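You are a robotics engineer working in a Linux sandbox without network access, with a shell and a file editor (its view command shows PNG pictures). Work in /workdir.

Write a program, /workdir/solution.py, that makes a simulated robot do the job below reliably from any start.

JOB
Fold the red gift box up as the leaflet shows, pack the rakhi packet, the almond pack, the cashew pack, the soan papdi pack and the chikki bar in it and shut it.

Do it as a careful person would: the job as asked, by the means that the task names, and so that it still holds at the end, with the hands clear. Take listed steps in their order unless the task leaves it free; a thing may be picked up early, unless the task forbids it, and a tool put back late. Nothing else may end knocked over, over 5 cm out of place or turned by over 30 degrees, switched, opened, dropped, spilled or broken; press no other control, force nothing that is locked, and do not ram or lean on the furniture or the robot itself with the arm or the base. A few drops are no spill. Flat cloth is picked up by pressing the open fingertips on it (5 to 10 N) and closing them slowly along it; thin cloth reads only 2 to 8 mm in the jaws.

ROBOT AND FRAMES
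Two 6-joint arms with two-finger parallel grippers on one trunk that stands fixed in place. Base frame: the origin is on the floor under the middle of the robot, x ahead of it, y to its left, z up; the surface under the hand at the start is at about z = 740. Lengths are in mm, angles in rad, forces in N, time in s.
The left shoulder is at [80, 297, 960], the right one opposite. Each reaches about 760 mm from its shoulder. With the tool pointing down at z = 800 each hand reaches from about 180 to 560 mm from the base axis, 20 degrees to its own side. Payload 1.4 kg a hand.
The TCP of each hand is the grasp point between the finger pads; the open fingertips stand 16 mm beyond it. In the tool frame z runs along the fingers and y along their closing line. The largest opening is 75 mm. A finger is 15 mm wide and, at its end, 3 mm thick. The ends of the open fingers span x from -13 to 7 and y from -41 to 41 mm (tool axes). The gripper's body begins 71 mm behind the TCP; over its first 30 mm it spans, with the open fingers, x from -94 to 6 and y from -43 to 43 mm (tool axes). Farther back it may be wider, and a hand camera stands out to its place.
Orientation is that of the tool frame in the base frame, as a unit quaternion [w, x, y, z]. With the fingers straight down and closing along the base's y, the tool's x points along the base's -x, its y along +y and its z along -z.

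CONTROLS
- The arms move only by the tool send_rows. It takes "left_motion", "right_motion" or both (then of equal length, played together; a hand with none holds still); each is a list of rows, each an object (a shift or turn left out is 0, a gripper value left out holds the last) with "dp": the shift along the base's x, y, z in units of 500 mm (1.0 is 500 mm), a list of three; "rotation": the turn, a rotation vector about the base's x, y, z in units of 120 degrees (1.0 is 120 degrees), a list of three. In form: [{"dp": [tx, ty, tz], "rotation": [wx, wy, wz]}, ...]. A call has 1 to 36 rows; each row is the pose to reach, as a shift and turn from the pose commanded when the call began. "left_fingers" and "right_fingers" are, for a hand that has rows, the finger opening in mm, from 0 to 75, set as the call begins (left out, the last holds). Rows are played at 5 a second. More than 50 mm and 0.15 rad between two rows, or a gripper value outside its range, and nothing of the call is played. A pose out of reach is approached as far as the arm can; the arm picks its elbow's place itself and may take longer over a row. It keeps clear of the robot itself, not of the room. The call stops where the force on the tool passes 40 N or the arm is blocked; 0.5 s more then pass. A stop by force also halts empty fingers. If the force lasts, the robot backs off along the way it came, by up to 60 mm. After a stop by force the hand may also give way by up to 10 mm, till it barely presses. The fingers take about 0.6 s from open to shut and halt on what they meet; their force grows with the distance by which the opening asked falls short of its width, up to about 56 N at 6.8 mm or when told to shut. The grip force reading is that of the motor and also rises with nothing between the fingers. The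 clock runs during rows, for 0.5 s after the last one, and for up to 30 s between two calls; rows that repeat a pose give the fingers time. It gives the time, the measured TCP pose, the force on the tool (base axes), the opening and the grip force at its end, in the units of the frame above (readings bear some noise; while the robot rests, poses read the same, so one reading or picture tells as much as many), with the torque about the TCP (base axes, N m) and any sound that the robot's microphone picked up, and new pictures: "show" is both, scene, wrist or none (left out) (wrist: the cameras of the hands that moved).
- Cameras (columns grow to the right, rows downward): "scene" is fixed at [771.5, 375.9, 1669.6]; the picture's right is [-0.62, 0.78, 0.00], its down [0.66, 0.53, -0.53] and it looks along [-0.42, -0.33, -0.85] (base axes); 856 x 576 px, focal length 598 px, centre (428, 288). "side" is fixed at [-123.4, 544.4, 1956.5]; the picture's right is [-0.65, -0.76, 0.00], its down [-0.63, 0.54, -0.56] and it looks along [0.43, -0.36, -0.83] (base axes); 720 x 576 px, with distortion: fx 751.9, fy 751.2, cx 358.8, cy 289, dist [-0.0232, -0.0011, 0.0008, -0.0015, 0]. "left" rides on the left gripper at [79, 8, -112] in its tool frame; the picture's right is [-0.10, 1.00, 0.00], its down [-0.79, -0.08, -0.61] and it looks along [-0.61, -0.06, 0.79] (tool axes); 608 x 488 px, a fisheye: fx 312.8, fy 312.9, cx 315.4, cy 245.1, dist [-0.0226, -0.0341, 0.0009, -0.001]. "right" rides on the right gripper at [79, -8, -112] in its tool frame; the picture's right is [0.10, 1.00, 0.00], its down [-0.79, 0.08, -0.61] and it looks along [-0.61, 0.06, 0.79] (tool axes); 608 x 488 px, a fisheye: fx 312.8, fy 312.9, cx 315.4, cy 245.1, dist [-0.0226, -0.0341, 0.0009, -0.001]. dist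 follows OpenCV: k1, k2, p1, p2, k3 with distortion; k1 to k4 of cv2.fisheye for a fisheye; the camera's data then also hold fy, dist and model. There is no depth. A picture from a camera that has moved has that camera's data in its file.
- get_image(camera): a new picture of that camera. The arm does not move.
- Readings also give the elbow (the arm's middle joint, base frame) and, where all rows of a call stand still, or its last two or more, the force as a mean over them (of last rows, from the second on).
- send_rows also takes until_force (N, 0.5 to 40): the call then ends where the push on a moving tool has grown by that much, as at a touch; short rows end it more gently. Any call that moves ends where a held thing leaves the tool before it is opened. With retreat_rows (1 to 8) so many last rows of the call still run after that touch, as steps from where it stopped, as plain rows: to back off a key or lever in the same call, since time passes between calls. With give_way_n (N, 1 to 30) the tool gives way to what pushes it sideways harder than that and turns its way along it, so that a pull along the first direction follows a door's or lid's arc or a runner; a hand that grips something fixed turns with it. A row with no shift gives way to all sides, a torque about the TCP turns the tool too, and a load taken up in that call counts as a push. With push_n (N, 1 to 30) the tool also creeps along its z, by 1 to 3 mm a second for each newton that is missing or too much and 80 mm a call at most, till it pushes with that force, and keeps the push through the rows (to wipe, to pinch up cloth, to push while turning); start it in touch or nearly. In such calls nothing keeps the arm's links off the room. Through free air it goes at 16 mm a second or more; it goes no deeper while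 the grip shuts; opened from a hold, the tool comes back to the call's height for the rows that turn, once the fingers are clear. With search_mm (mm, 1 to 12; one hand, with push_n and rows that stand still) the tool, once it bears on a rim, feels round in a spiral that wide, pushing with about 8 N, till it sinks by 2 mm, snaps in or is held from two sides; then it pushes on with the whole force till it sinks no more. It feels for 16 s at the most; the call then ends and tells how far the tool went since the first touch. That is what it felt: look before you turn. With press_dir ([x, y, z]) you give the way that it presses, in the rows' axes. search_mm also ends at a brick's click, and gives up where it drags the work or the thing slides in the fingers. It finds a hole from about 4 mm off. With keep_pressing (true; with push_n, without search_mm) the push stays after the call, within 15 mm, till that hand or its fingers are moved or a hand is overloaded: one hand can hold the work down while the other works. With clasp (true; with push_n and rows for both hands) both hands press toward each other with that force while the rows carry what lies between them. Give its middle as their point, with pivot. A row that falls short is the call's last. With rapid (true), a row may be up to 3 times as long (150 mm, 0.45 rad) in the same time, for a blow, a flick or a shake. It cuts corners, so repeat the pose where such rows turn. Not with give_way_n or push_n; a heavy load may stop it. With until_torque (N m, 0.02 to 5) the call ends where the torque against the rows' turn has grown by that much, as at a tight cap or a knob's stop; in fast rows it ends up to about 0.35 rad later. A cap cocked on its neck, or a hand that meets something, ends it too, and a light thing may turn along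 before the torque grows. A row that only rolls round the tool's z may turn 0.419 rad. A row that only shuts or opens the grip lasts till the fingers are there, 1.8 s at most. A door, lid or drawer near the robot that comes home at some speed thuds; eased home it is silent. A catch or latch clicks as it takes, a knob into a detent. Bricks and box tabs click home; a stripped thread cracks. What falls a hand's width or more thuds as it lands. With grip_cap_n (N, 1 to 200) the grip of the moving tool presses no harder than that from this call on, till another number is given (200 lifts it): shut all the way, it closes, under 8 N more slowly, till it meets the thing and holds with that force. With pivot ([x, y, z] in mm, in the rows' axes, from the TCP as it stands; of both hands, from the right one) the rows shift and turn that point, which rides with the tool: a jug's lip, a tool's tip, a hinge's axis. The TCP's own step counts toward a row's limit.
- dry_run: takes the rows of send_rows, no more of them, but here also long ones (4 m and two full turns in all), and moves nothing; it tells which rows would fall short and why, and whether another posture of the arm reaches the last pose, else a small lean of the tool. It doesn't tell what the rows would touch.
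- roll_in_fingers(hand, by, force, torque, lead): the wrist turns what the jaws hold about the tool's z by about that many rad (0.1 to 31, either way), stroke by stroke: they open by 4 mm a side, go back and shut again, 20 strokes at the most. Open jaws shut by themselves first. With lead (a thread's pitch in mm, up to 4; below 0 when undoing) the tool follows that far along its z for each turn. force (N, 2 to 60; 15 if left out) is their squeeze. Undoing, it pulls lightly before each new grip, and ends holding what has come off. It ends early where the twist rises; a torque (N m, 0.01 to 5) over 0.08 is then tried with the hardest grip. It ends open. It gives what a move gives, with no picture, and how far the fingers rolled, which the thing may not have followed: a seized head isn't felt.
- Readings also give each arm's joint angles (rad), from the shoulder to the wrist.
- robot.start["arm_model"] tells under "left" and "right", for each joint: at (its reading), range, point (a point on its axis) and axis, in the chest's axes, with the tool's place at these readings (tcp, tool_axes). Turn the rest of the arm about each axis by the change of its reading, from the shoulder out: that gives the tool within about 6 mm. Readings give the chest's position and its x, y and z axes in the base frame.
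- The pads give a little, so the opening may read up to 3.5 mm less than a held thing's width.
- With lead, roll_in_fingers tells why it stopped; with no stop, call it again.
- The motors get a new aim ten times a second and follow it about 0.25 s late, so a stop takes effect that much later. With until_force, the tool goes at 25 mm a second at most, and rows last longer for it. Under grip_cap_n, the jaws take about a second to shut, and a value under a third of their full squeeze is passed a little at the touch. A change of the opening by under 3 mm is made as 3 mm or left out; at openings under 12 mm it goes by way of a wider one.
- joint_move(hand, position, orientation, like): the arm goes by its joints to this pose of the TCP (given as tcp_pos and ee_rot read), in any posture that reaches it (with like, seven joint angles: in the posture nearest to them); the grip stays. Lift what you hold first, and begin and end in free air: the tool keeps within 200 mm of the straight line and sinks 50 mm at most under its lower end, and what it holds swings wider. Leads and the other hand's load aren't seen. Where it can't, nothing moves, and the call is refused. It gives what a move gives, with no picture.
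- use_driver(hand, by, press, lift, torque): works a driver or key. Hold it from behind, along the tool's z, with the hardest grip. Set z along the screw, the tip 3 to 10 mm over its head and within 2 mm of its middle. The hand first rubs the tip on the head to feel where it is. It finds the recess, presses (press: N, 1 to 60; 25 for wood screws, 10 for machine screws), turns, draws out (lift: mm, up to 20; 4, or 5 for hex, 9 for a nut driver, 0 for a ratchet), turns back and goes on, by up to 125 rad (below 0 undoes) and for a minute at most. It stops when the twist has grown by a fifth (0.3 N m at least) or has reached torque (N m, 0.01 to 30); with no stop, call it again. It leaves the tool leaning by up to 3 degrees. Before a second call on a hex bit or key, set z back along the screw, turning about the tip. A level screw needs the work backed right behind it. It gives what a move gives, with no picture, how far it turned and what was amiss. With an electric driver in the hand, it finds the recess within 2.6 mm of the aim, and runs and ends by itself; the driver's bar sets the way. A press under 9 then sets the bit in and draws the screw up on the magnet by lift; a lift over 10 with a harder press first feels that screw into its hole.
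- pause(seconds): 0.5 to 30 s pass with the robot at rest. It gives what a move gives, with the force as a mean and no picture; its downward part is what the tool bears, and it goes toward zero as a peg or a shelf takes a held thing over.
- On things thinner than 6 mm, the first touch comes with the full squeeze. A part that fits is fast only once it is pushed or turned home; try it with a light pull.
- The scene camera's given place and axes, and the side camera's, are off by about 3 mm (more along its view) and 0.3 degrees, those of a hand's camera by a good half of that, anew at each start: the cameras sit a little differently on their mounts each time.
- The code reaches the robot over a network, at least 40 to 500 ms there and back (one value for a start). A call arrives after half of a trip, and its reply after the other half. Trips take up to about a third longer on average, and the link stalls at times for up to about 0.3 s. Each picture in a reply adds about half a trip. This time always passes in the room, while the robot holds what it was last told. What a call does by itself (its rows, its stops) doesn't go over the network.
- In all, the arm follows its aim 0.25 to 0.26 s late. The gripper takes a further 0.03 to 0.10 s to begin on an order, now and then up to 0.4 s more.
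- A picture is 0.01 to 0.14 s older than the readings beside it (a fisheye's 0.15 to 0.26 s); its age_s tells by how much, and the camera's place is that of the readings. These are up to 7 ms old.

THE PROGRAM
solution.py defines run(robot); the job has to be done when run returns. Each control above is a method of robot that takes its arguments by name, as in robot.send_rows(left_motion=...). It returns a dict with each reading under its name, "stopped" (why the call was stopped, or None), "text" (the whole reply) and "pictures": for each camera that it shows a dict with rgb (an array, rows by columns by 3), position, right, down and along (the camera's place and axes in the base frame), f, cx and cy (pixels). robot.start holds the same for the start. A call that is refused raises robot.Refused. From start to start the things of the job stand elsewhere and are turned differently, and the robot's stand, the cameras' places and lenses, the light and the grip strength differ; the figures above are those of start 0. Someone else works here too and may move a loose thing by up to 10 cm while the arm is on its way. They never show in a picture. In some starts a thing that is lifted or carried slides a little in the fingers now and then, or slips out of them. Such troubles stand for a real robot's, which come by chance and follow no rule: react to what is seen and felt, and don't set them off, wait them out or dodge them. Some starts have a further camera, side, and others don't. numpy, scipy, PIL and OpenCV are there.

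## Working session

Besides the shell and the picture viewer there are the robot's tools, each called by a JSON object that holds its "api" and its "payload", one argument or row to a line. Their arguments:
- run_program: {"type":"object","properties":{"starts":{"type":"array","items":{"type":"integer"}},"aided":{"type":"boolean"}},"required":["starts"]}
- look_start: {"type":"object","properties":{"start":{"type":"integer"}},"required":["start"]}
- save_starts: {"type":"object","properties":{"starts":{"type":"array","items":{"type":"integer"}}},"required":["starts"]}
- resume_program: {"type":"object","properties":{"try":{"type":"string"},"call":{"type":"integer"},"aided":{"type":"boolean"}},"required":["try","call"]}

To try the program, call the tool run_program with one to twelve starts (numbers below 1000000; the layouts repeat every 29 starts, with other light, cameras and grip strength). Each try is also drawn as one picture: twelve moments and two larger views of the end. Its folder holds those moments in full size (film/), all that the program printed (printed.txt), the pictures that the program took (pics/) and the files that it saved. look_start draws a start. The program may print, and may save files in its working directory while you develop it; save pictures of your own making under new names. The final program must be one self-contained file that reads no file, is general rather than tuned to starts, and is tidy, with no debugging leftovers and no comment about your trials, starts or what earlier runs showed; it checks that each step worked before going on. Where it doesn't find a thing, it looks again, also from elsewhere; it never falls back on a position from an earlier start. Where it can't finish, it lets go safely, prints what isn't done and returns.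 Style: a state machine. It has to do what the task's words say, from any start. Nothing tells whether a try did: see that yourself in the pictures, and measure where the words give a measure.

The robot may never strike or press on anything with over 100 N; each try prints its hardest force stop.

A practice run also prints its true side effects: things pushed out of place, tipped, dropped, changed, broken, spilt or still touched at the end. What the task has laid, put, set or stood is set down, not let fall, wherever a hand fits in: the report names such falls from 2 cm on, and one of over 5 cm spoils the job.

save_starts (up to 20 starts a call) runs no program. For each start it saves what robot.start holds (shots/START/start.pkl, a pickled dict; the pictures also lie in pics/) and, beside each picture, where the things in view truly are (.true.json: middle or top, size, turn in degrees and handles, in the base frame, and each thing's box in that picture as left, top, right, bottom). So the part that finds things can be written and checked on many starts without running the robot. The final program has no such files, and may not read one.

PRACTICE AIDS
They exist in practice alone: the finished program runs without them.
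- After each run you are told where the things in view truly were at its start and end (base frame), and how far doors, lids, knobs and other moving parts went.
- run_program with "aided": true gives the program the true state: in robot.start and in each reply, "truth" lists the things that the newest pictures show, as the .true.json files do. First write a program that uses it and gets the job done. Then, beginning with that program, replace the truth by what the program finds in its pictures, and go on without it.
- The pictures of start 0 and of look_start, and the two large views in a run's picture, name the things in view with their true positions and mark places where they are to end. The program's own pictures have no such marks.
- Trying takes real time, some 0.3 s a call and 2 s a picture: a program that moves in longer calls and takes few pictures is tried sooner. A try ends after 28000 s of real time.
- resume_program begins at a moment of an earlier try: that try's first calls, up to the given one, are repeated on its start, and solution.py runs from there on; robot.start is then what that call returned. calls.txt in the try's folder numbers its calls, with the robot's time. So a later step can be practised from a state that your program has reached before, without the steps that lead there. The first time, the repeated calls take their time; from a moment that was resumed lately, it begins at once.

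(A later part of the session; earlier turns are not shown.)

{"api": "run_program", "payload": {
  "starts": [1000,1001,1002,1003,1004,1005,1006,1007,1008,1009],
  "aided": false
}}

```text
start 1000: the program ran to its end; ended at 678 s after 368 calls; force stops 1, the hardest at 40 N; side effects: none; picture: runs/070_start1000/film.png
truly, at the start (base frame, mm): red gift box middle [339.0, -27.0, 741.0], turned -179.0 degrees; rakhi packet middle [287.0, 364.0, 748.0], turned -17.0 degrees; red gift box inside top [339.0, -29.0, 743.0], turned -179.0 degrees; almond pack middle [334.0, 242.0, 750.0], turned -86.0 degrees; cashew pack middle [478.0, 216.0, 750.0], turned 12.0 degrees; soan papdi pack middle [581.0, 120.0, 750.0], turned 133.0 degrees; chikki bar middle [481.0, -363.0, 748.0], turned -125.0 degrees; red gift box right side middle [211.0, -28.0, 741.0], turned to 0.0 degrees (shut 90.0, open 0.0); red gift box right back ear middle [212.0, -141.0, 741.0], turned to 0.0 degrees (shut 90.0, open 0.0); red gift box back wall middle [340.0, -140.0, 741.0], turned to -0.0 degrees (shut 90.0, open 0.0); red gift box right front ear middle [210.0, 84.0, 741.0], turned to -0.0 degrees (shut 90.0, open 0.0); red gift box inner wall middle [337.0, 145.0, 741.0], turned to -0.0 degrees (shut 90.0, open 0.0); red gift box front wall middle [338.0, 86.0, 741.0], turned to -0.0 degrees (shut 90.0, open 0.0); red gift box wall top middle [338.0, 116.0, 741.0], turned to -0.0 degrees (shut 90.0, open 0.0); red gift box left side middle [467.0, -26.0, 741.0], turned to 0.0 degrees (shut 90.0, open 0.0); red gift box right lid wing middle [224.0, -253.0, 741.0], turned to 0.0 degrees (shut 90.0, open 0.0)
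truly, at the end (base frame, mm): red gift box middle [384.0, 37.0, 741.0], turned -179.0 degrees; rakhi packet middle [287.0, 364.0, 748.0], turned -17.0 degrees; red gift box inside top [384.0, 36.0, 743.0], turned -179.0 degrees; almond pack middle [431.0, 370.0, 750.0], turned 1.0 degrees; cashew pack middle [512.0, 291.0, 750.0], turned 0.0 degrees; soan papdi pack middle [523.0, 389.0, 750.0], turned 179.0 degrees; chikki bar middle [428.0, -426.0, 748.0], turned -180.0 degrees; red gift box lid flap middle [391.0, -287.0, 742.0], turned to 0.2 degrees (shut 90.0, open 0.0); red gift box right lid wing middle [272.0, -190.0, 746.0], turned to 11.9 degrees (shut 90.0, open 0.0); red gift box wall top middle [382.0, 157.0, 787.0], turned to 26.8 degrees (shut 90.0, open 0.0); red gift box inner wall middle [382.0, 134.0, 801.0], turned to 75.2 degrees (shut 90.0, open 0.0); red gift box lid middle [389.0, -184.0, 741.0], turned to 0.0 degrees (shut 90.0, open 0.0); red gift box front wall middle [382.0, 140.0, 763.0], turned to 52.3 degrees (shut 90.0, open 0.0); red gift box right front ear middle [310.0, 120.0, 769.0], turned to 88.7 degrees (shut 90.0, open 0.0); red gift box left front ear middle [456.0, 124.0, 769.0], turned to 87.0 degrees (shut 90.0, open 0.0); red gift box left lid wing middle [507.0, -185.0, 742.0], turned to 0.3 degrees (shut 90.0, open 0.0)
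truly, parts that move: red gift box right side turns from 90 (shut) to 0 (open) degrees: 0 at the start, 0 to 161.7 on the way, 88.8 at the end; red gift box right back ear turns from 90 (shut) to 0 (open) degrees: 0 at the start, -77.7 to 169.5 on the way, 86.3 at the end; red gift box back wall turns from 90 (shut) to 0 (open) degrees: -0 at the start, -2.6 to 4.6 on the way, -0 at the end; red gift box right front ear turns from 90 (shut) to 0 (open) degrees: -0 at the start, -78.9 to 172 on the way, 88.7 at the end; red gift box inner wall turns from 90 (shut) to 0 (open) degrees: -0 at the start, -0.5 to 132.3 on the way, 75.2 at the end; red gift box front wall turns from 90 (shut) to 0 (open) degrees: -0 at the start, -0.5 to 90.9 on the way, 52.3 at the end; red gift box wall top turns from 90 (shut) to 0 (open) degrees: -0 at the start, -0 to 59.6 on the way, 26.8 at the end; red gift box left side turns from 90 (shut) to 0 (open) degrees: 0 at the start, 0 to 161 on the way, 88 at the end
Giving up: could not tuck in the front
Not done: folding the front wall, locking the front wall, folding the wings and the flap, folding the back wall, shutting the lid, packing the rakhi packet, packing the almond pack, packing the cashew pack, packing the soan papdi pack, packing the chikki bar

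start 1001: the program ran to its end; ended at 866 s after 474 calls; force stops 0; side effects: none; picture: runs/070_start1001/film.png
truly, at the start (base frame, mm): red gift box middle [422.0, 10.0, 741.0], turned 143.0 degrees; rakhi packet middle [431.0, 448.0, 748.0], turned -167.0 degrees; red gift box inside top [421.0, 9.0, 743.0], turned 143.0 degrees; almond pack middle [316.0, 271.0, 750.0], turned -165.0 degrees; cashew pack middle [550.0, 387.0, 750.0], turned 90.0 degrees; soan papdi pack middle [558.0, 271.0, 750.0], turned 162.0 degrees; chikki bar middle [394.0, -396.0, 748.0], turned -143.0 degrees; red gift box right front ear middle [387.0, 177.0, 741.0], turned to -0.0 degrees (shut 90.0, open 0.0); red gift box left lid wing middle [382.0, -240.0, 741.0], turned to 0.0 degrees (shut 90.0, open 0.0); red gift box right side middle [319.0, 87.0, 741.0], turned to 0.0 degrees (shut 90.0, open 0.0); red gift box lid flap middle [228.0, -250.0, 741.0], turned to 0.0 degrees (shut 90.0, open 0.0); red gift box wall top middle [508.0, 125.0, 741.0], turned to -0.0 degrees (shut 90.0, open 0.0); red gift box inner wall middle [525.0, 148.0, 741.0], turned to -0.0 degrees (shut 90.0, open 0.0); red gift box front wall middle [490.0, 101.0, 741.0], turned to -0.0 degrees (shut 90.0, open 0.0); red gift box lid middle [290.0, -167.0, 741.0], turned to -0.0 degrees (shut 90.0, open 0.0); red gift box left back ear middle [457.0, -157.0, 741.0], turned to 0.0 degrees (shut 90.0, open 0.0)
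truly, at the end (base frame, mm): red gift box wall top middle [384.0, 132.0, 795.0], turned to 80.4 degrees (shut 90.0, open 0.0); red gift box front wall middle [384.0, 135.0, 768.0], turned to 89.5 degrees (shut 90.0, open 0.0); red gift box inner wall middle [385.0, 128.0, 770.0], turned to 98.7 degrees (shut 90.0, open 0.0); red gift box lid flap middle [385.0, 124.0, 769.0], turned to 86.3 degrees (shut 90.0, open 0.0); red gift box right side middle [285.0, 46.0, 768.0], turned to 89.7 degrees (shut 90.0, open 0.0); red gift box lid middle [387.0, 42.0, 793.0], turned to 93.5 degrees (shut 90.0, open 0.0); red gift box right lid wing middle [291.0, 42.0, 772.0], turned to 91.9 degrees (shut 90.0, open 0.0); red gift box right back ear middle [317.0, -37.0, 768.0], turned to 89.5 degrees (shut 90.0, open 0.0); red gift box back wall middle [390.0, -39.0, 768.0], turned to 87.7 degrees (shut 90.0, open 0.0); red gift box left lid wing middle [482.0, 48.0, 772.0], turned to 94.7 degrees (shut 90.0, open 0.0); red gift box left side middle [489.0, 52.0, 768.0], turned to 89.7 degrees (shut 90.0, open 0.0)
truly, parts that move: red gift box right front ear turns from 90 (shut) to 0 (open) degrees: -0 at the start, -78.9 to 172 on the way, 89.6 at the end; red gift box left lid wing turns from 90 (shut) to 0 (open) degrees: 0 at the start, 0 to 172 on the way, 94.7 at the end; red gift box right side turns from 90 (shut) to 0 (open) degrees: 0 at the start, 0 to 161.7 on the way, 89.7 at the end; red gift box lid flap turns from 90 (shut) to 0 (open) degrees: 0 at the start, 0 to 155.4 on the way, 86.3 at the end; red gift box wall top turns from 90 (shut) to 0 (open) degrees: -0 at the start, -0 to 97.9 on the way, 80.4 at the end; red gift box inner wall turns from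 90 (shut) to 0 (open) degrees: -0 at the start, -0.1 to 108.7 on the way, 98.7 at the end; red gift box front wall turns from 90 (shut) to 0 (open) degrees: -0 at the start, -0.3 to 90.5 on the way, 89.5 at the end; red gift box lid turns from 90 (shut) to 0 (open) degrees: -0 at the start, -1.2 to 94 on the way, 93.5 at the end
The box is folded, packed and shut.

start 1002: the program ran to its end; ended at 919 s after 441 calls; force stops 0; side effects: none; picture: runs/070_start1002/film.png
truly, at the start (base frame, mm): red gift box middle [359.0, 44.0, 741.0], turned 175.0 degrees; rakhi packet middle [380.0, 415.0, 748.0], turned -87.0 degrees; red gift box inside top [359.0, 42.0, 743.0], turned 175.0 degrees; almond pack middle [274.0, 304.0, 750.0], turned -147.0 degrees; cashew pack middle [496.0, 343.0, 750.0], turned 149.0 degrees; soan papdi pack middle [593.0, 172.0, 750.0], turned -5.0 degrees; chikki bar middle [275.0, -394.0, 748.0], turned 21.0 degrees; red gift box lid flap middle [328.0, -279.0, 741.0], turned to 0.0 degrees (shut 90.0, open 0.0); red gift box inner wall middle [375.0, 216.0, 741.0], turned to -0.0 degrees (shut 90.0, open 0.0); red gift box right front ear middle [242.0, 168.0, 741.0], turned to -0.0 degrees (shut 90.0, open 0.0); red gift box wall top middle [373.0, 186.0, 741.0], turned to -0.0 degrees (shut 90.0, open 0.0); red gift box front wall middle [370.0, 157.0, 741.0], turned to -0.0 degrees (shut 90.0, open 0.0); red gift box lid middle [338.0, -176.0, 741.0], turned to 0.0 degrees (shut 90.0, open 0.0); red gift box right lid wing middle [221.0, -169.0, 741.0], turned to 0.0 degrees (shut 90.0, open 0.0); red gift box left lid wing middle [455.0, -191.0, 741.0], turned to 0.0 degrees (shut 90.0, open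 0.0); red gift box right side middle [232.0, 56.0, 741.0], turned to 0.0 degrees (shut 90.0, open 0.0)
truly, at the end (base frame, mm): red gift box wall top middle [386.0, 138.0, 795.0], turned to 81.0 degrees (shut 90.0, open 0.0); red gift box front wall middle [385.0, 141.0, 768.0], turned to 89.5 degrees (shut 90.0, open 0.0); red gift box inner wall middle [386.0, 134.0, 770.0], turned to 98.2 degrees (shut 90.0, open 0.0); red gift box lid flap middle [386.0, 129.0, 770.0], turned to 86.7 degrees (shut 90.0, open 0.0); red gift box lid middle [390.0, 47.0, 793.0], turned to 93.1 degrees (shut 90.0, open 0.0); red gift box right side middle [288.0, 49.0, 768.0], turned to 89.6 degrees (shut 90.0, open 0.0); red gift box right lid wing middle [294.0, 45.0, 773.0], turned to 92.6 degrees (shut 90.0, open 0.0); red gift box right back ear middle [322.0, -33.0, 768.0], turned to 89.6 degrees (shut 90.0, open 0.0); red gift box back wall middle [395.0, -33.0, 768.0], turned to 87.7 degrees (shut 90.0, open 0.0); red gift box left lid wing middle [485.0, 55.0, 773.0], turned to 96.1 degrees (shut 90.0, open 0.0); red gift box left side middle [491.0, 60.0, 768.0], turned to 89.6 degrees (shut 90.0, open 0.0)
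truly, parts that move: red gift box lid flap turns from 90 (shut) to 0 (open) degrees: 0 at the start, 0 to 150.6 on the way, 86.7 at the end; red gift box inner wall turns from 90 (shut) to 0 (open) degrees: -0 at the start, -0.1 to 110.6 on the way, 98.2 at the end; red gift box right front ear turns from 90 (shut) to 0 (open) degrees: -0 at the start, -78.8 to 172 on the way, 89.6 at the end; red gift box wall top turns from 90 (shut) to 0 (open) degrees: -0 at the start, -0 to 97.2 on the way, 81 at the end; red gift box front wall turns from 90 (shut) to 0 (open) degrees: -0 at the start, -0.3 to 90.5 on the way, 89.5 at the end; red gift box lid turns from 90 (shut) to 0 (open) degrees: 0 at the start, -1.4 to 93.6 on the way, 93.1 at the end; red gift box right lid wing turns from 90 (shut) to 0 (open) degrees: 0 at the start, 0 to 172 on the way, 92.6 at the end; red gift box left lid wing turns from 90 (shut) to 0 (open) degrees: 0 at the start, 0 to 172 on the way, 96.1 at the end
The box is folded, packed and shut.

start 1003: the program ran to its end; ended at 975 s after 524 calls; force stops 2, the hardest at 40 N; side effects: none; picture: runs/070_start1003/film.png
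truly, at the start (base frame, mm): red gift box middle [428.0, 186.0, 742.0], turned -160.0 degrees; rakhi packet middle [499.0, 490.0, 748.0], turned 34.0 degrees; red gift box inside top [428.0, 185.0, 743.0], turned -160.0 degrees; almond pack middle [330.0, 349.0, 753.0], turned 174.0 degrees; cashew pack middle [604.0, 381.0, 750.0], turned 168.0 degrees; soan papdi pack middle [320.0, 506.0, 750.0], turned -42.0 degrees; chikki bar middle [504.0, -246.0, 748.0], turned 13.0 degrees; red gift box right back ear middle [345.0, 37.0, 741.0], turned to 0.0 degrees (shut 90.0, open 0.0); red gift box right side middle [307.0, 143.0, 741.0], turned to 0.0 degrees (shut 90.0, open 0.0); red gift box right lid wing middle [393.0, -65.0, 741.0], turned to 0.0 degrees (shut 90.0, open 0.0); red gift box right front ear middle [269.0, 249.0, 742.0], turned to -0.0 degrees (shut 90.0, open 0.0); red gift box back wall middle [466.0, 80.0, 741.0], turned to 0.0 degrees (shut 90.0, open 0.0); red gift box inner wall middle [369.0, 349.0, 741.0], turned to 0.0 degrees (shut 90.0, open 0.0); red gift box wall top middle [379.0, 321.0, 741.0], turned to -0.0 degrees (shut 90.0, open 0.0); red gift box front wall middle [389.0, 293.0, 741.0], turned to -0.0 degrees (shut 90.0, open 0.0); red gift box lid middle [503.0, -22.0, 741.0], turned to 0.0 degrees (shut 90.0, open 0.0)
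truly, at the end (base frame, mm): red gift box wall top middle [390.0, 141.0, 795.0], turned to 80.5 degrees (shut 90.0, open 0.0); red gift box front wall middle [390.0, 144.0, 768.0], turned to 89.5 degrees (shut 90.0, open 0.0); red gift box inner wall middle [390.0, 137.0, 770.0], turned to 98.6 degrees (shut 90.0, open 0.0); red gift box right side middle [292.0, 53.0, 768.0], turned to 89.7 degrees (shut 90.0, open 0.0); red gift box lid middle [393.0, 50.0, 792.0], turned to 94.1 degrees (shut 90.0, open 0.0); red gift box right lid wing middle [297.0, 49.0, 771.0], turned to 91.1 degrees (shut 90.0, open 0.0); red gift box right back ear middle [324.0, -29.0, 768.0], turned to 89.5 degrees (shut 90.0, open 0.0); red gift box back wall middle [396.0, -30.0, 768.0], turned to 87.7 degrees (shut 90.0, open 0.0); red gift box left lid wing middle [489.0, 57.0, 771.0], turned to 93.4 degrees (shut 90.0, open 0.0); red gift box left side middle [494.0, 61.0, 768.0], turned to 90.4 degrees (shut 90.0, open 0.0)
truly, parts that move: red gift box right back ear turns from 90 (shut) to 0 (open) degrees: 0 at the start, -78.9 to 172 on the way, 89.5 at the end; red gift box right side turns from 90 (shut) to 0 (open) degrees: 0 at the start, 0 to 161.7 on the way, 89.7 at the end; red gift box right lid wing turns from 90 (shut) to 0 (open) degrees: 0 at the start, 0 to 172 on the way, 91.1 at the end; red gift box right front ear turns from 90 (shut) to 0 (open) degrees: -0 at the start, -78.9 to 172 on the way, 89.6 at the end; red gift box back wall turns from 90 (shut) to 0 (open) degrees: 0 at the start, -5.2 to 90.5 on the way, 87.7 at the end; red gift box inner wall turns from 90 (shut) to 0 (open) degrees: 0 at the start, -0.3 to 110.4 on the way, 98.6 at the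 end; red gift box wall top turns from 90 (shut) to 0 (open) degrees: -0 at the start, -0 to 97.2 on the way, 80.5 at the end; red gift box front wall turns from 90 (shut) to 0 (open) degrees: -0 at the start, -0.3 to 90.5 on the way, 89.5 at the end
Trouble: stopped in row 5 (right hand): the force on the tool passed its limit at 40 N (the readings are from after the stop); the commanded pose is now the measured one
Trouble: stopped in row 2 (right hand): the held thing left the tool; the commanded pose is now the measured one
The box is folded, packed and shut.

start 1004: the program ran to its end; ended at 932 s after 429 calls; force stops 0; side effects: none; picture: runs/070_start1004/film.png
truly, at the start (base frame, mm): red gift box middle [460.0, -52.0, 741.0], turned -169.0 degrees; rakhi packet middle [398.0, 199.0, 748.0], turned -179.0 degrees; red gift box inside top [461.0, -53.0, 743.0], turned -169.0 degrees; almond pack middle [379.0, 289.0, 750.0], turned -143.0 degrees; cashew pack middle [535.0, 354.0, 750.0], turned 107.0 degrees; soan papdi pack middle [625.0, 192.0, 750.0], turned -156.0 degrees; chikki bar middle [324.0, -489.0, 748.0], turned -173.0 degrees; red gift box right side middle [335.0, -77.0, 741.0], turned to 0.0 degrees (shut 90.0, open 0.0); red gift box right back ear middle [357.0, -187.0, 741.0], turned to 0.0 degrees (shut 90.0, open 0.0); red gift box right front ear middle [313.0, 34.0, 741.0], turned to -0.0 degrees (shut 90.0, open 0.0); red gift box back wall middle [483.0, -163.0, 741.0], turned to -0.0 degrees (shut 90.0, open 0.0); red gift box right lid wing middle [389.0, -295.0, 741.0], turned to 0.0 degrees (shut 90.0, open 0.0); red gift box front wall middle [438.0, 60.0, 741.0], turned to -0.0 degrees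 (shut 90.0, open 0.0); red gift box lid middle [504.0, -269.0, 741.0], turned to 0.0 degrees (shut 90.0, open 0.0); red gift box wall top middle [432.0, 89.0, 741.0], turned to -0.0 degrees (shut 90.0, open 0.0); red gift box inner wall middle [427.0, 118.0, 741.0], turned to -0.0 degrees (shut 90.0, open 0.0)
truly, at the end (base frame, mm): red gift box wall top middle [380.0, 134.0, 795.0], turned to 81.5 degrees (shut 90.0, open 0.0); red gift box front wall middle [380.0, 137.0, 768.0], turned to 89.5 degrees (shut 90.0, open 0.0); red gift box inner wall middle [380.0, 130.0, 769.0], turned to 97.6 degrees (shut 90.0, open 0.0); red gift box lid flap middle [381.0, 126.0, 768.0], turned to 86.1 degrees (shut 90.0, open 0.0); red gift box lid middle [384.0, 44.0, 792.0], turned to 93.7 degrees (shut 90.0, open 0.0); red gift box right side middle [282.0, 46.0, 768.0], turned to 89.7 degrees (shut 90.0, open 0.0); red gift box right lid wing middle [288.0, 42.0, 772.0], turned to 92.2 degrees (shut 90.0, open 0.0); red gift box right back ear middle [316.0, -36.0, 768.0], turned to 89.5 degrees (shut 90.0, open 0.0); red gift box back wall middle [388.0, -37.0, 768.0], turned to 87.7 degrees (shut 90.0, open 0.0); red gift box left lid wing middle [479.0, 51.0, 772.0], turned to 96.2 degrees (shut 90.0, open 0.0); red gift box left side middle [486.0, 55.0, 768.0], turned to 89.6 degrees (shut 90.0, open 0.0)
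truly, parts that move: red gift box right side turns from 90 (shut) to 0 (open) degrees: 0 at the start, 0 to 161.4 on the way, 89.7 at the end; red gift box right back ear turns from 90 (shut) to 0 (open) degrees: 0 at the start, -77.6 to 170.6 on the way, 89.5 at the end; red gift box right front ear turns from 90 (shut) to 0 (open) degrees: -0 at the start, -78.8 to 172 on the way, 89.6 at the end; red gift box back wall turns from 90 (shut) to 0 (open) degrees: -0 at the start, -2.6 to 90.5 on the way, 87.7 at the end; red gift box right lid wing turns from 90 (shut) to 0 (open) degrees: 0 at the start, 0 to 172 on the way, 92.2 at the end; red gift box front wall turns from 90 (shut) to 0 (open) degrees: -0 at the start, -0.3 to 90.5 on the way, 89.5 at the end; red gift box lid turns from 90 (shut) to 0 (open) degrees: 0 at the start, -1.3 to 94.2 on the way, 93.7 at the end; red gift box wall top turns from 90 (shut) to 0 (open) degrees: -0 at the start, -0 to 97.6 on the way, 81.5 at the end
The box is folded, packed and shut.

start 1005: the program ran to its end; ended at 1019 s after 486 calls; force stops 0; side effects: none; picture: runs/070_start1005/film.png
truly, at the start (base frame, mm): red gift box middle [517.0, 60.0, 741.0], turned 160.0 degrees; rakhi packet middle [730.0, 375.0, 748.0], turned 24.0 degrees; red gift box inside top [517.0, 58.0, 743.0], turned 160.0 degrees; almond pack middle [374.0, 275.0, 750.0], turned -126.0 degrees; cashew pack middle [547.0, 347.0, 750.0], turned 30.0 degrees; soan papdi pack middle [751.0, 206.0, 750.0], turned 4.0 degrees; chikki bar middle [399.0, -331.0, 748.0], turned -157.0 degrees; red gift box right lid wing middle [329.0, -111.0, 741.0], turned to 0.0 degrees (shut 90.0, open 0.0); red gift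 box right back ear middle [358.0, -2.0, 741.0], turned to 0.0 degrees (shut 90.0, open 0.0); red gift box lid middle [441.0, -148.0, 741.0], turned to 0.0 degrees (shut 90.0, open 0.0); red gift box back wall middle [478.0, -47.0, 741.0], turned to -0.0 degrees (shut 90.0, open 0.0); red gift box lid flap middle [405.0, -245.0, 741.0], turned to 0.0 degrees (shut 90.0, open 0.0); red gift box right side middle [397.0, 104.0, 741.0], turned to 0.0 degrees (shut 90.0, open 0.0); red gift box right front ear middle [436.0, 209.0, 741.0], turned to -0.0 degrees (shut 90.0, open 0.0); red gift box left lid wing middle [550.0, -192.0, 741.0], turned to 0.0 degrees (shut 90.0, open 0.0); red gift box left back ear middle [599.0, -90.0, 741.0], turned to 0.0 degrees (shut 90.0, open 0.0)
truly, at the end (base frame, mm): red gift box wall top middle [385.0, 134.0, 795.0], turned to 80.9 degrees (shut 90.0, open 0.0); red gift box front wall middle [385.0, 137.0, 768.0], turned to 89.5 degrees (shut 90.0, open 0.0); red gift box inner wall middle [385.0, 130.0, 770.0], turned to 98.2 degrees (shut 90.0, open 0.0); red gift box right side middle [286.0, 47.0, 768.0], turned to 89.7 degrees (shut 90.0, open 0.0); red gift box lid middle [388.0, 43.0, 792.0], turned to 94.0 degrees (shut 90.0, open 0.0); red gift box right lid wing middle [292.0, 43.0, 771.0], turned to 94.0 degrees (shut 90.0, open 0.0); red gift box right back ear middle [318.0, -35.0, 768.0], turned to 89.5 degrees (shut 90.0, open 0.0); red gift box back wall middle [390.0, -37.0, 768.0], turned to 87.7 degrees (shut 90.0, open 0.0); red gift box left side middle [489.0, 54.0, 768.0], turned to 89.7 degrees (shut 90.0, open 0.0)
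truly, parts that move: red gift box right lid wing turns from 90 (shut) to 0 (open) degrees: 0 at the start, 0 to 172 on the way, 94 at the end; red gift box right back ear turns from 90 (shut) to 0 (open) degrees: 0 at the start, -75.7 to 171.2 on the way, 89.5 at the end; red gift box lid turns from 90 (shut) to 0 (open) degrees: 0 at the start, -1.2 to 94.2 on the way, 94 at the end; red gift box back wall turns from 90 (shut) to 0 (open) degrees: -0 at the start, -4.2 to 90.5 on the way, 87.7 at the end; red gift box lid flap turns from 90 (shut) to 0 (open) degrees: 0 at the start, 0 to 148.9 on the way, 85.8 at the end; red gift box right side turns from 90 (shut) to 0 (open) degrees: 0 at the start, 0 to 161.3 on the way, 89.7 at the end; red gift box right front ear turns from 90 (shut) to 0 (open) degrees: -0 at the start, -78.8 to 171.8 on the way, 89.6 at the end; red gift box left lid wing turns from 90 (shut) to 0 (open) degrees: 0 at the start, 0 to 172 on the way, 95.7 at the end
The box is folded, packed and shut.

start 1006: the program ran to its end; ended at 1187 s after 513 calls; force stops 0; side effects: none; picture: runs/070_start1006/film.png
truly, at the start (base frame, mm): red gift box middle [445.0, -209.0, 742.0], turned 20.0 degrees; rakhi packet middle [378.0, 416.0, 748.0], turned -30.0 degrees; red gift box inside top [445.0, -208.0, 743.0], turned 20.0 degrees; almond pack middle [406.0, 214.0, 750.0], turned 129.0 degrees; cashew pack middle [561.0, 291.0, 750.0], turned -29.0 degrees; soan papdi pack middle [531.0, 171.0, 750.0], turned -18.0 degrees; chikki bar middle [344.0, -427.0, 748.0], turned -56.0 degrees; red gift box left back ear middle [286.0, -149.0, 742.0], turned to -0.0 degrees (shut 90.0, open 0.0); red gift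 box left side middle [325.0, -254.0, 742.0], turned to -0.0 degrees (shut 90.0, open 0.0); red gift box back wall middle [406.0, -103.0, 742.0], turned to -0.1 degrees (shut 90.0, open 0.0); red gift box left lid wing middle [257.0, -40.0, 742.0], turned to 0.0 degrees (shut 90.0, open 0.0); red gift box lid middle [368.0, -2.0, 742.0], turned to 0.1 degrees (shut 90.0, open 0.0); red gift box left front ear middle [365.0, -360.0, 742.0], turned to -0.0 degrees (shut 90.0, open 0.0); red gift box front wall middle [485.0, -316.0, 742.0], turned to -0.0 degrees (shut 90.0, open 0.0); red gift box right back ear middle [526.0, -59.0, 742.0], turned to -0.0 degrees (shut 90.0, open 0.0); red gift box right side middle [566.0, -165.0, 742.0], turned to -0.0 degrees (shut 90.0, open 0.0)
truly, at the end (base frame, mm): red gift box wall top middle [380.0, -133.0, 795.0], turned to 82.5 degrees (shut 90.0, open 0.0); red gift box front wall middle [380.0, -136.0, 768.0], turned to 89.5 degrees (shut 90.0, open 0.0); red gift box inner wall middle [380.0, -129.0, 769.0], turned to 96.7 degrees (shut 90.0, open 0.0); red gift box lid flap middle [381.0, -125.0, 770.0], turned to 86.6 degrees (shut 90.0, open 0.0); red gift box lid middle [383.0, -43.0, 793.0], turned to 93.2 degrees (shut 90.0, open 0.0); red gift box left side middle [281.0, -47.0, 768.0], turned to 89.7 degrees (shut 90.0, open 0.0); red gift box left lid wing middle [288.0, -43.0, 773.0], turned to 95.6 degrees (shut 90.0, open 0.0); red gift box left back ear middle [313.0, 36.0, 768.0], turned to 89.5 degrees (shut 90.0, open 0.0); red gift box back wall middle [385.0, 38.0, 768.0], turned to 87.7 degrees (shut 90.0, open 0.0); red gift box right lid wing middle [477.0, -48.0, 773.0], turned to 96.5 degrees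 (shut 90.0, open 0.0); red gift box right side middle [484.0, -52.0, 768.0], turned to 89.9 degrees (shut 90.0, open 0.0)
truly, parts that move: red gift box left back ear turns from 90 (shut) to 0 (open) degrees: -0 at the start, -74.4 to 171.8 on the way, 89.5 at the end; red gift box left side turns from 90 (shut) to 0 (open) degrees: -0 at the start, -0.3 to 161.3 on the way, 89.7 at the end; red gift box back wall turns from 90 (shut) to 0 (open) degrees: -0.1 at the start, -4.4 to 90.5 on the way, 87.7 at the end; red gift box left lid wing turns from 90 (shut) to 0 (open) degrees: 0 at the start, 0 to 172 on the way, 95.6 at the end; red gift box lid turns from 90 (shut) to 0 (open) degrees: 0.1 at the start, -1.2 to 94.1 on the way, 93.2 at the end; red gift box left front ear turns from 90 (shut) to 0 (open) degrees: -0 at the start, -78.6 to 170.8 on the way, 89.6 at the end; red gift box front wall turns from 90 (shut) to 0 (open) degrees: -0 at the start, -0.2 to 90.5 on the way, 89.5 at the end; red gift box right back ear turns from 90 (shut) to 0 (open) degrees: -0 at the start, -78 to 164.5 on the way, 86.2 at the end
Trouble: the cashew pack is not in the fingers
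The box is folded, packed and shut.

start 1007: the program ran to its end; ended at 832 s after 433 calls; force stops 0; side effects: none; picture: runs/070_start1007/film.png
truly, at the start (base frame, mm): red gift box middle [347.0, -49.0, 741.0], turned 173.0 degrees; rakhi packet middle [373.0, 384.0, 748.0], turned 27.0 degrees; red gift box inside top [347.0, -50.0, 743.0], turned 173.0 degrees; almond pack middle [588.0, 258.0, 750.0], turned -111.0 degrees; cashew pack middle [270.0, 233.0, 750.0], turned 106.0 degrees; soan papdi pack middle [461.0, 223.0, 750.0], turned -150.0 degrees; chikki bar middle [455.0, -449.0, 748.0], turned 18.0 degrees; red gift box right side middle [220.0, -33.0, 741.0], turned to 0.0 degrees (shut 90.0, open 0.0); red gift box right back ear middle [207.0, -145.0, 741.0], turned to 0.0 degrees (shut 90.0, open 0.0); red gift box inner wall middle [368.0, 123.0, 741.0], turned to -0.0 degrees (shut 90.0, open 0.0); red gift box back wall middle [334.0, -161.0, 741.0], turned to -0.0 degrees (shut 90.0, open 0.0); red gift box wall top middle [364.0, 94.0, 741.0], turned to -0.0 degrees (shut 90.0, open 0.0); red gift box right front ear middle [234.0, 78.0, 741.0], turned to -0.0 degrees (shut 90.0, open 0.0); red gift box front wall middle [361.0, 64.0, 741.0], turned to -0.0 degrees (shut 90.0, open 0.0); red gift box right lid wing middle [204.0, -258.0, 741.0], turned to 0.0 degrees (shut 90.0, open 0.0); red gift box lid middle [321.0, -268.0, 741.0], turned to 0.0 degrees (shut 90.0, open 0.0)
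truly, at the end (base frame, mm): red gift box wall top middle [377.0, 138.0, 795.0], turned to 81.8 degrees (shut 90.0, open 0.0); red gift box front wall middle [377.0, 141.0, 768.0], turned to 89.5 degrees (shut 90.0, open 0.0); red gift box inner wall middle [377.0, 134.0, 769.0], turned to 97.3 degrees (shut 90.0, open 0.0); red gift box lid flap middle [377.0, 130.0, 772.0], turned to 87.3 degrees (shut 90.0, open 0.0); red gift box lid middle [382.0, 47.0, 794.0], turned to 92.4 degrees (shut 90.0, open 0.0); red gift box right lid wing middle [286.0, 45.0, 774.0], turned to 92.6 degrees (shut 90.0, open 0.0); red gift box right side middle [280.0, 49.0, 768.0], turned to 89.6 degrees (shut 90.0, open 0.0); red gift box right back ear middle [315.0, -33.0, 768.0], turned to 89.5 degrees (shut 90.0, open 0.0); red gift box back wall middle [387.0, -33.0, 768.0], turned to 87.6 degrees (shut 90.0, open 0.0); red gift box left lid wing middle [477.0, 57.0, 774.0], turned to 94.8 degrees (shut 90.0, open 0.0); red gift box left side middle [483.0, 61.0, 768.0], turned to 89.6 degrees (shut 90.0, open 0.0); gift box leaflet middle [701.0, -206.0, 873.0], turned -92.0 degrees
truly, parts that move: red gift box right side turns from 90 (shut) to 0 (open) degrees: 0 at the start, 0 to 161.6 on the way, 89.6 at the end; red gift box right back ear turns from 90 (shut) to 0 (open) degrees: 0 at the start, -78.5 to 171 on the way, 89.5 at the end; red gift box inner wall turns from 90 (shut) to 0 (open) degrees: -0 at the start, -0.3 to 110.4 on the way, 97.3 at the end; red gift box back wall turns from 90 (shut) to 0 (open) degrees: -0 at the start, -4.7 to 90.5 on the way, 87.6 at the end; red gift box wall top turns from 90 (shut) to 0 (open) degrees: -0 at the start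, -0 to 97.4 on the way, 81.8 at the end; red gift box right front ear turns from 90 (shut) to 0 (open) degrees: -0 at the start, -78.8 to 172 on the way, 89.6 at the end; red gift box front wall turns from 90 (shut) to 0 (open) degrees: -0 at the start, -0.3 to 90.5 on the way, 89.5 at the end; red gift box right lid wing turns from 90 (shut) to 0 (open) degrees: 0 at the start, 0 to 172 on the way, 92.6 at the end
The box is folded, packed and shut.

start 1008: the program ran to its end; ended at 874 s after 459 calls; force stops 0; side effects: none; picture: runs/070_start1008/film.png
truly, at the start (base frame, mm): red gift box middle [378.0, 106.0, 741.0], turned -165.0 degrees; rakhi packet middle [441.0, 490.0, 748.0], turned 19.0 degrees; red gift box inside top [378.0, 104.0, 743.0], turned -165.0 degrees; almond pack middle [252.0, 369.0, 750.0], turned -133.0 degrees; cashew pack middle [385.0, 390.0, 750.0], turned -83.0 degrees; soan papdi pack middle [562.0, 386.0, 750.0], turned -124.0 degrees; chikki bar middle [537.0, -324.0, 748.0], turned 92.0 degrees; red gift box lid flap middle [462.0, -208.0, 741.0], turned to 0.0 degrees (shut 90.0, open 0.0); red gift box right lid wing middle [323.0, -142.0, 741.0], turned to 0.0 degrees (shut 90.0, open 0.0); red gift box lid middle [435.0, -108.0, 741.0], turned to 0.0 degrees (shut 90.0, open 0.0); red gift box right back ear middle [283.0, -36.0, 741.0], turned to 0.0 degrees (shut 90.0, open 0.0); red gift box left lid wing middle [550.0, -81.0, 741.0], turned to 0.0 degrees (shut 90.0, open 0.0); red gift box back wall middle [407.0, -4.0, 741.0], turned to -0.0 degrees (shut 90.0, open 0.0); red gift box inner wall middle [333.0, 272.0, 741.0], turned to -0.0 degrees (shut 90.0, open 0.0)
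truly, at the end (base frame, mm): red gift box wall top middle [381.0, 132.0, 795.0], turned to 80.8 degrees (shut 90.0, open 0.0); red gift box front wall middle [381.0, 135.0, 768.0], turned to 89.5 degrees (shut 90.0, open 0.0); red gift box inner wall middle [381.0, 128.0, 770.0], turned to 98.3 degrees (shut 90.0, open 0.0); red gift box lid flap middle [382.0, 124.0, 769.0], turned to 86.3 degrees (shut 90.0, open 0.0); red gift box right side middle [282.0, 45.0, 768.0], turned to 89.7 degrees (shut 90.0, open 0.0); red gift box lid middle [384.0, 41.0, 793.0], turned to 93.5 degrees (shut 90.0, open 0.0); red gift box right lid wing middle [288.0, 41.0, 772.0], turned to 93.6 degrees (shut 90.0, open 0.0); red gift box right back ear middle [314.0, -37.0, 768.0], turned to 89.5 degrees (shut 90.0, open 0.0); red gift box back wall middle [386.0, -39.0, 768.0], turned to 87.7 degrees (shut 90.0, open 0.0); red gift box left lid wing middle [479.0, 47.0, 772.0], turned to 95.2 degrees (shut 90.0, open 0.0); red gift box left side middle [485.0, 51.0, 768.0], turned to 89.7 degrees (shut 90.0, open 0.0)
truly, parts that move: red gift box lid flap turns from 90 (shut) to 0 (open) degrees: 0 at the start, 0 to 156.2 on the way, 86.3 at the end; red gift box right lid wing turns from 90 (shut) to 0 (open) degrees: 0 at the start, 0 to 172 on the way, 93.6 at the end; red gift box lid turns from 90 (shut) to 0 (open) degrees: 0 at the start, -1.4 to 94.3 on the way, 93.5 at the end; red gift box right back ear turns from 90 (shut) to 0 (open) degrees: 0 at the start, -76.6 to 172 on the way, 89.5 at the end; red gift box left lid wing turns from 90 (shut) to 0 (open) degrees: 0 at the start, 0 to 172 on the way, 95.2 at the end; red gift box back wall turns from 90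 (shut) to 0 (open) degrees: -0 at the start, -5.3 to 90.5 on the way, 87.7 at the end; red gift box inner wall turns from 90 (shut) to 0 (open) degrees: -0 at the start, -0.1 to 106.7 on the way, 98.3 at the end; red gift box front wall turns from 90 (shut) to 0 (open) degrees: -0 at the start, -0.3 to 90.5 on the way, 89.5 at the end
The box is folded, packed and shut.

start 1009: the program ran to its end; ended at 956 s after 490 calls; force stops 1, the hardest at 40 N; side effects: none; picture: runs/070_start1009/film.png
truly, at the start (base frame, mm): red gift box middle [495.0, 79.0, 742.0], turned 180.0 degrees; rakhi packet middle [351.0, 308.0, 748.0], turned -65.0 degrees; red gift box inside top [495.0, 78.0, 743.0], turned 180.0 degrees; almond pack middle [399.0, 468.0, 750.0], turned -134.0 degrees; cashew pack middle [568.0, 378.0, 750.0], turned -59.0 degrees; soan papdi pack middle [674.0, 281.0, 750.0], turned 59.0 degrees; chikki bar middle [410.0, -372.0, 748.0], turned 13.0 degrees; red gift box right back ear middle [366.0, -32.0, 742.0], turned to -0.0 degrees (shut 90.0, open 0.0); red gift box right side middle [367.0, 80.0, 742.0], turned to -0.0 degrees (shut 90.0, open 0.0); red gift box right front ear middle [368.0, 193.0, 742.0], turned to -0.0 degrees (shut 90.0, open 0.0); red gift box right lid wing middle [376.0, -144.0, 742.0], turned to 0.0 degrees (shut 90.0, open 0.0); red gift box back wall middle [494.0, -34.0, 742.0], turned to -0.1 degrees (shut 90.0, open 0.0); red gift box inner wall middle [496.0, 252.0, 742.0], turned to 0.0 degrees (shut 90.0, open 0.0); red gift box wall top middle [496.0, 223.0, 742.0], turned to -0.0 degrees (shut 90.0, open 0.0); red gift box front wall middle [496.0, 193.0, 742.0], turned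 to -0.0 degrees (shut 90.0, open 0.0); red gift box lid middle [493.0, -142.0, 741.0], turned to 0.1 degrees (shut 90.0, open 0.0)
truly, at the end (base frame, mm): red gift box middle [385.0, 49.0, 741.0], turned -178.0 degrees; soan papdi pack middle [641.0, 300.0, 767.0], turned 63.0 degrees; red gift box wall top middle [382.0, 133.0, 795.0], turned to 81.8 degrees (shut 90.0, open 0.0); red gift box front wall middle [382.0, 136.0, 768.0], turned to 89.5 degrees (shut 90.0, open 0.0); red gift box inner wall middle [383.0, 129.0, 769.0], turned to 97.4 degrees (shut 90.0, open 0.0); red gift box lid flap middle [383.0, 124.0, 766.0], turned to 85.5 degrees (shut 90.0, open 0.0); red gift box right side middle [284.0, 46.0, 768.0], turned to 89.7 degrees (shut 90.0, open 0.0); red gift box lid middle [385.0, 42.0, 792.0], turned to 94.3 degrees (shut 90.0, open 0.0); red gift box right lid wing middle [289.0, 42.0, 771.0], turned to 92.6 degrees (shut 90.0, open 0.0); red gift box right back ear middle [316.0, -37.0, 768.0], turned to 89.5 degrees (shut 90.0, open 0.0); red gift box back wall middle [388.0, -38.0, 768.0], turned to 87.8 degrees (shut 90.0, open 0.0); red gift box left lid wing middle [481.0, 48.0, 771.0], turned to 94.7 degrees (shut 90.0, open 0.0); red gift box left side middle [487.0, 53.0, 768.0], turned to 89.7 degrees (shut 90.0, open 0.0)
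truly, parts that move: red gift box right back ear turns from 90 (shut) to 0 (open) degrees: -0 at the start, -73.7 to 172 on the way, 89.5 at the end; red gift box right side turns from 90 (shut) to 0 (open) degrees: -0 at the start, -0.1 to 161.1 on the way, 89.7 at the end; red gift box right front ear turns from 90 (shut) to 0 (open) degrees: -0 at the start, -78.2 to 170.3 on the way, 89.6 at the end; red gift box right lid wing turns from 90 (shut) to 0 (open) degrees: 0 at the start, 0 to 172 on the way, 92.6 at the end; red gift box back wall turns from 90 (shut) to 0 (open) degrees: -0.1 at the start, -4.6 to 90.5 on the way, 87.8 at the end; red gift box inner wall turns from 90 (shut) to 0 (open) degrees: 0 at the start, -0.1 to 109.8 on the way, 97.4 at the end; red gift box wall top turns from 90 (shut) to 0 (open) degrees: -0 at the start, -0 to 97.4 on the way, 81.8 at the end; red gift box front wall turns from 90 (shut) to 0 (open) degrees: -0 at the start, -0.2 to 90.5 on the way, 89.5 at the end
Trouble: stopped in row 8 (left hand): the force on the tool passed its limit at 40 N (the readings are from after the stop); the commanded pose is now the measured one
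Not done: packing the soan papdi pack
```

View /workdir/runs/070_start1009/film.png

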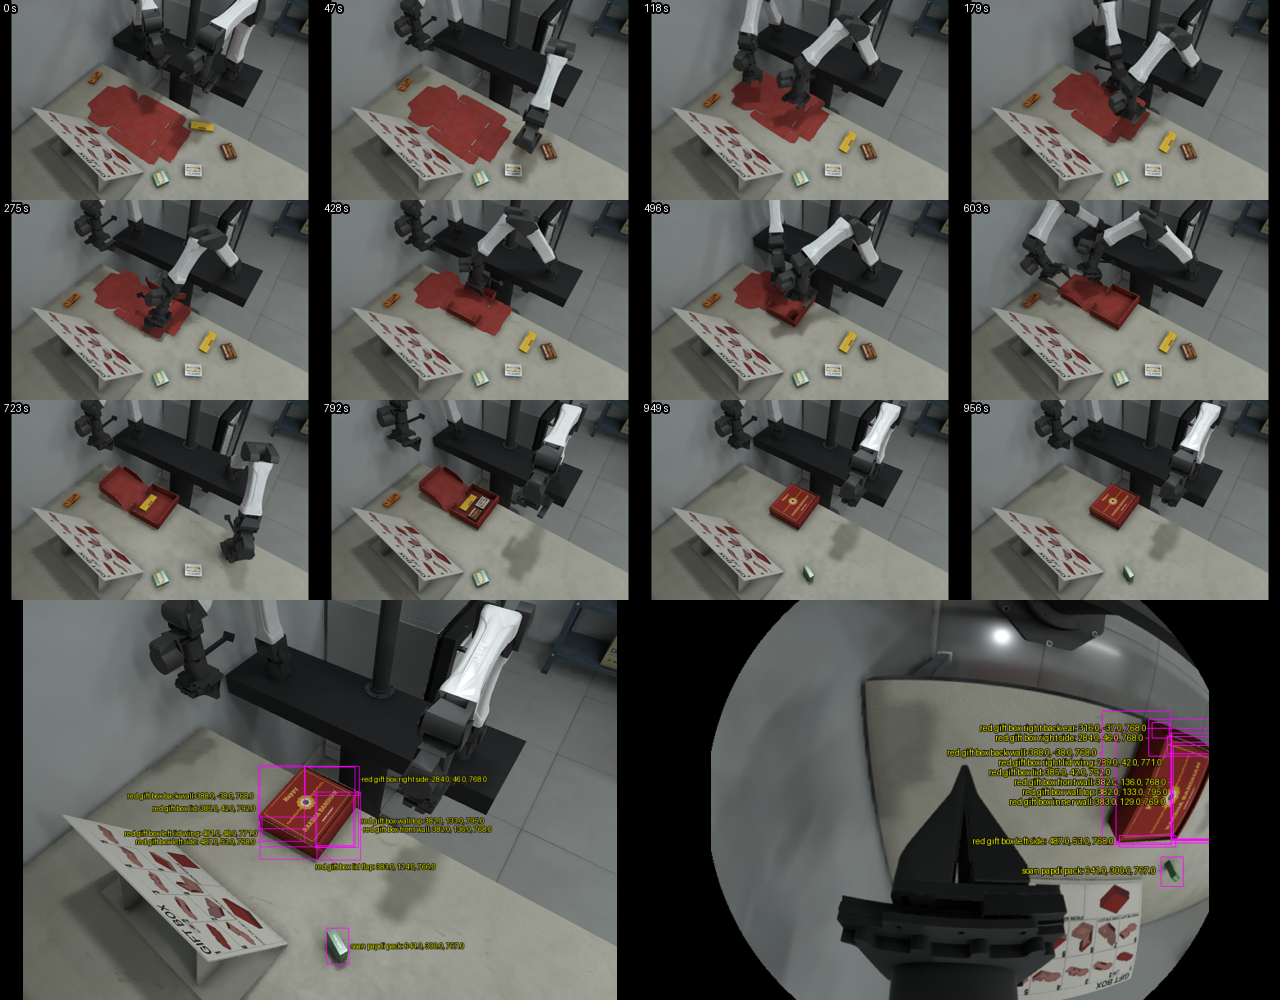

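```bash
cd /workdir; cp solution.py /tmp/final_070.py; ls runs/070_start1009 runs/070_start1009/pics | head -30; cat runs/070_start1009/printed.txt; sed -n 1,60p runs/070_start1009/calls.txt | cut -c1-200
```

```text
runs/070_start1009:
calls.txt
film
film.png
pics
printed.txt
solution.py

runs/070_start1009/pics:
000_left.json
000_left.png
000_right.json
000_right.png
000_scene.json
000_scene.png
000_side.json
000_side.png
002_left.json
002_left.png
003_left.json
003_left.png
005_left.json
005_left.png
006_right.json
006_right.png
007_right.json
007_right.png
009_right.json
009_right.png
010_scene.json
Trouble: stopped in row 8 (left hand): the force on the tool passed its limit at 40 N (the readings are from after the stop); the commanded pose is now the measured one
Not done: packing the soan papdi pack
1 2.5 s send_rows
2 4.3 s send_rows
3 6.5 s send_rows
4 8.6 s send_rows
5 11.0 s send_rows
6 13.2 s send_rows
7 15.3 s send_rows
8 15.6 s get_image
9 15.8 s get_image
10 28.1 s send_rows
11 28.4 s get_image
12 28.6 s get_image
13 31.5 s send_rows
14 34.2 s send_rows
15 35.4 s send_rows
16 36.3 s send_rows
17 37.7 s send_rows
18 41.2 s send_rows
19 42.2 s send_rows
20 44.7 s send_rows
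21 45.7 s send_rows
22 46.9 s send_rows
23 48.6 s send_rows
24 50.0 s send_rows
25 51.3 s send_rows
26 55.1 s send_rows
27 57.1 s send_rows
28 58.4 s send_rows
29 60.4 s send_rows
30 62.3 s send_rows
31 64.1 s send_rows
32 64.4 s get_image
33 64.7 s get_image
34 67.2 s send_rows
35 68.5 s send_rows
36 70.0 s send_rows
37 73.4 s send_rows
38 74.4 s send_rows
39 76.3 s send_rows
40 77.4 s send_rows
41 78.3 s send_rows
42 79.4 s send_rows
43 80.5 s send_rows
44 81.4 s send_rows
45 83.1 s send_rows
46 84.5 s send_rows
47 85.8 s send_rows
48 89.3 s send_rows
49 91.5 s send_rows
50 93.7 s send_rows
51 95.8 s send_rows
52 99.7 s send_rows
53 101.3 s send_rows
54 103.2 s send_rows
55 103.5 s get_image
56 103.8 s get_image
57 107.1 s send_rows
58 108.1 s send_rows
59 110.4 s send_rows
60 112.5 s send_rows
```

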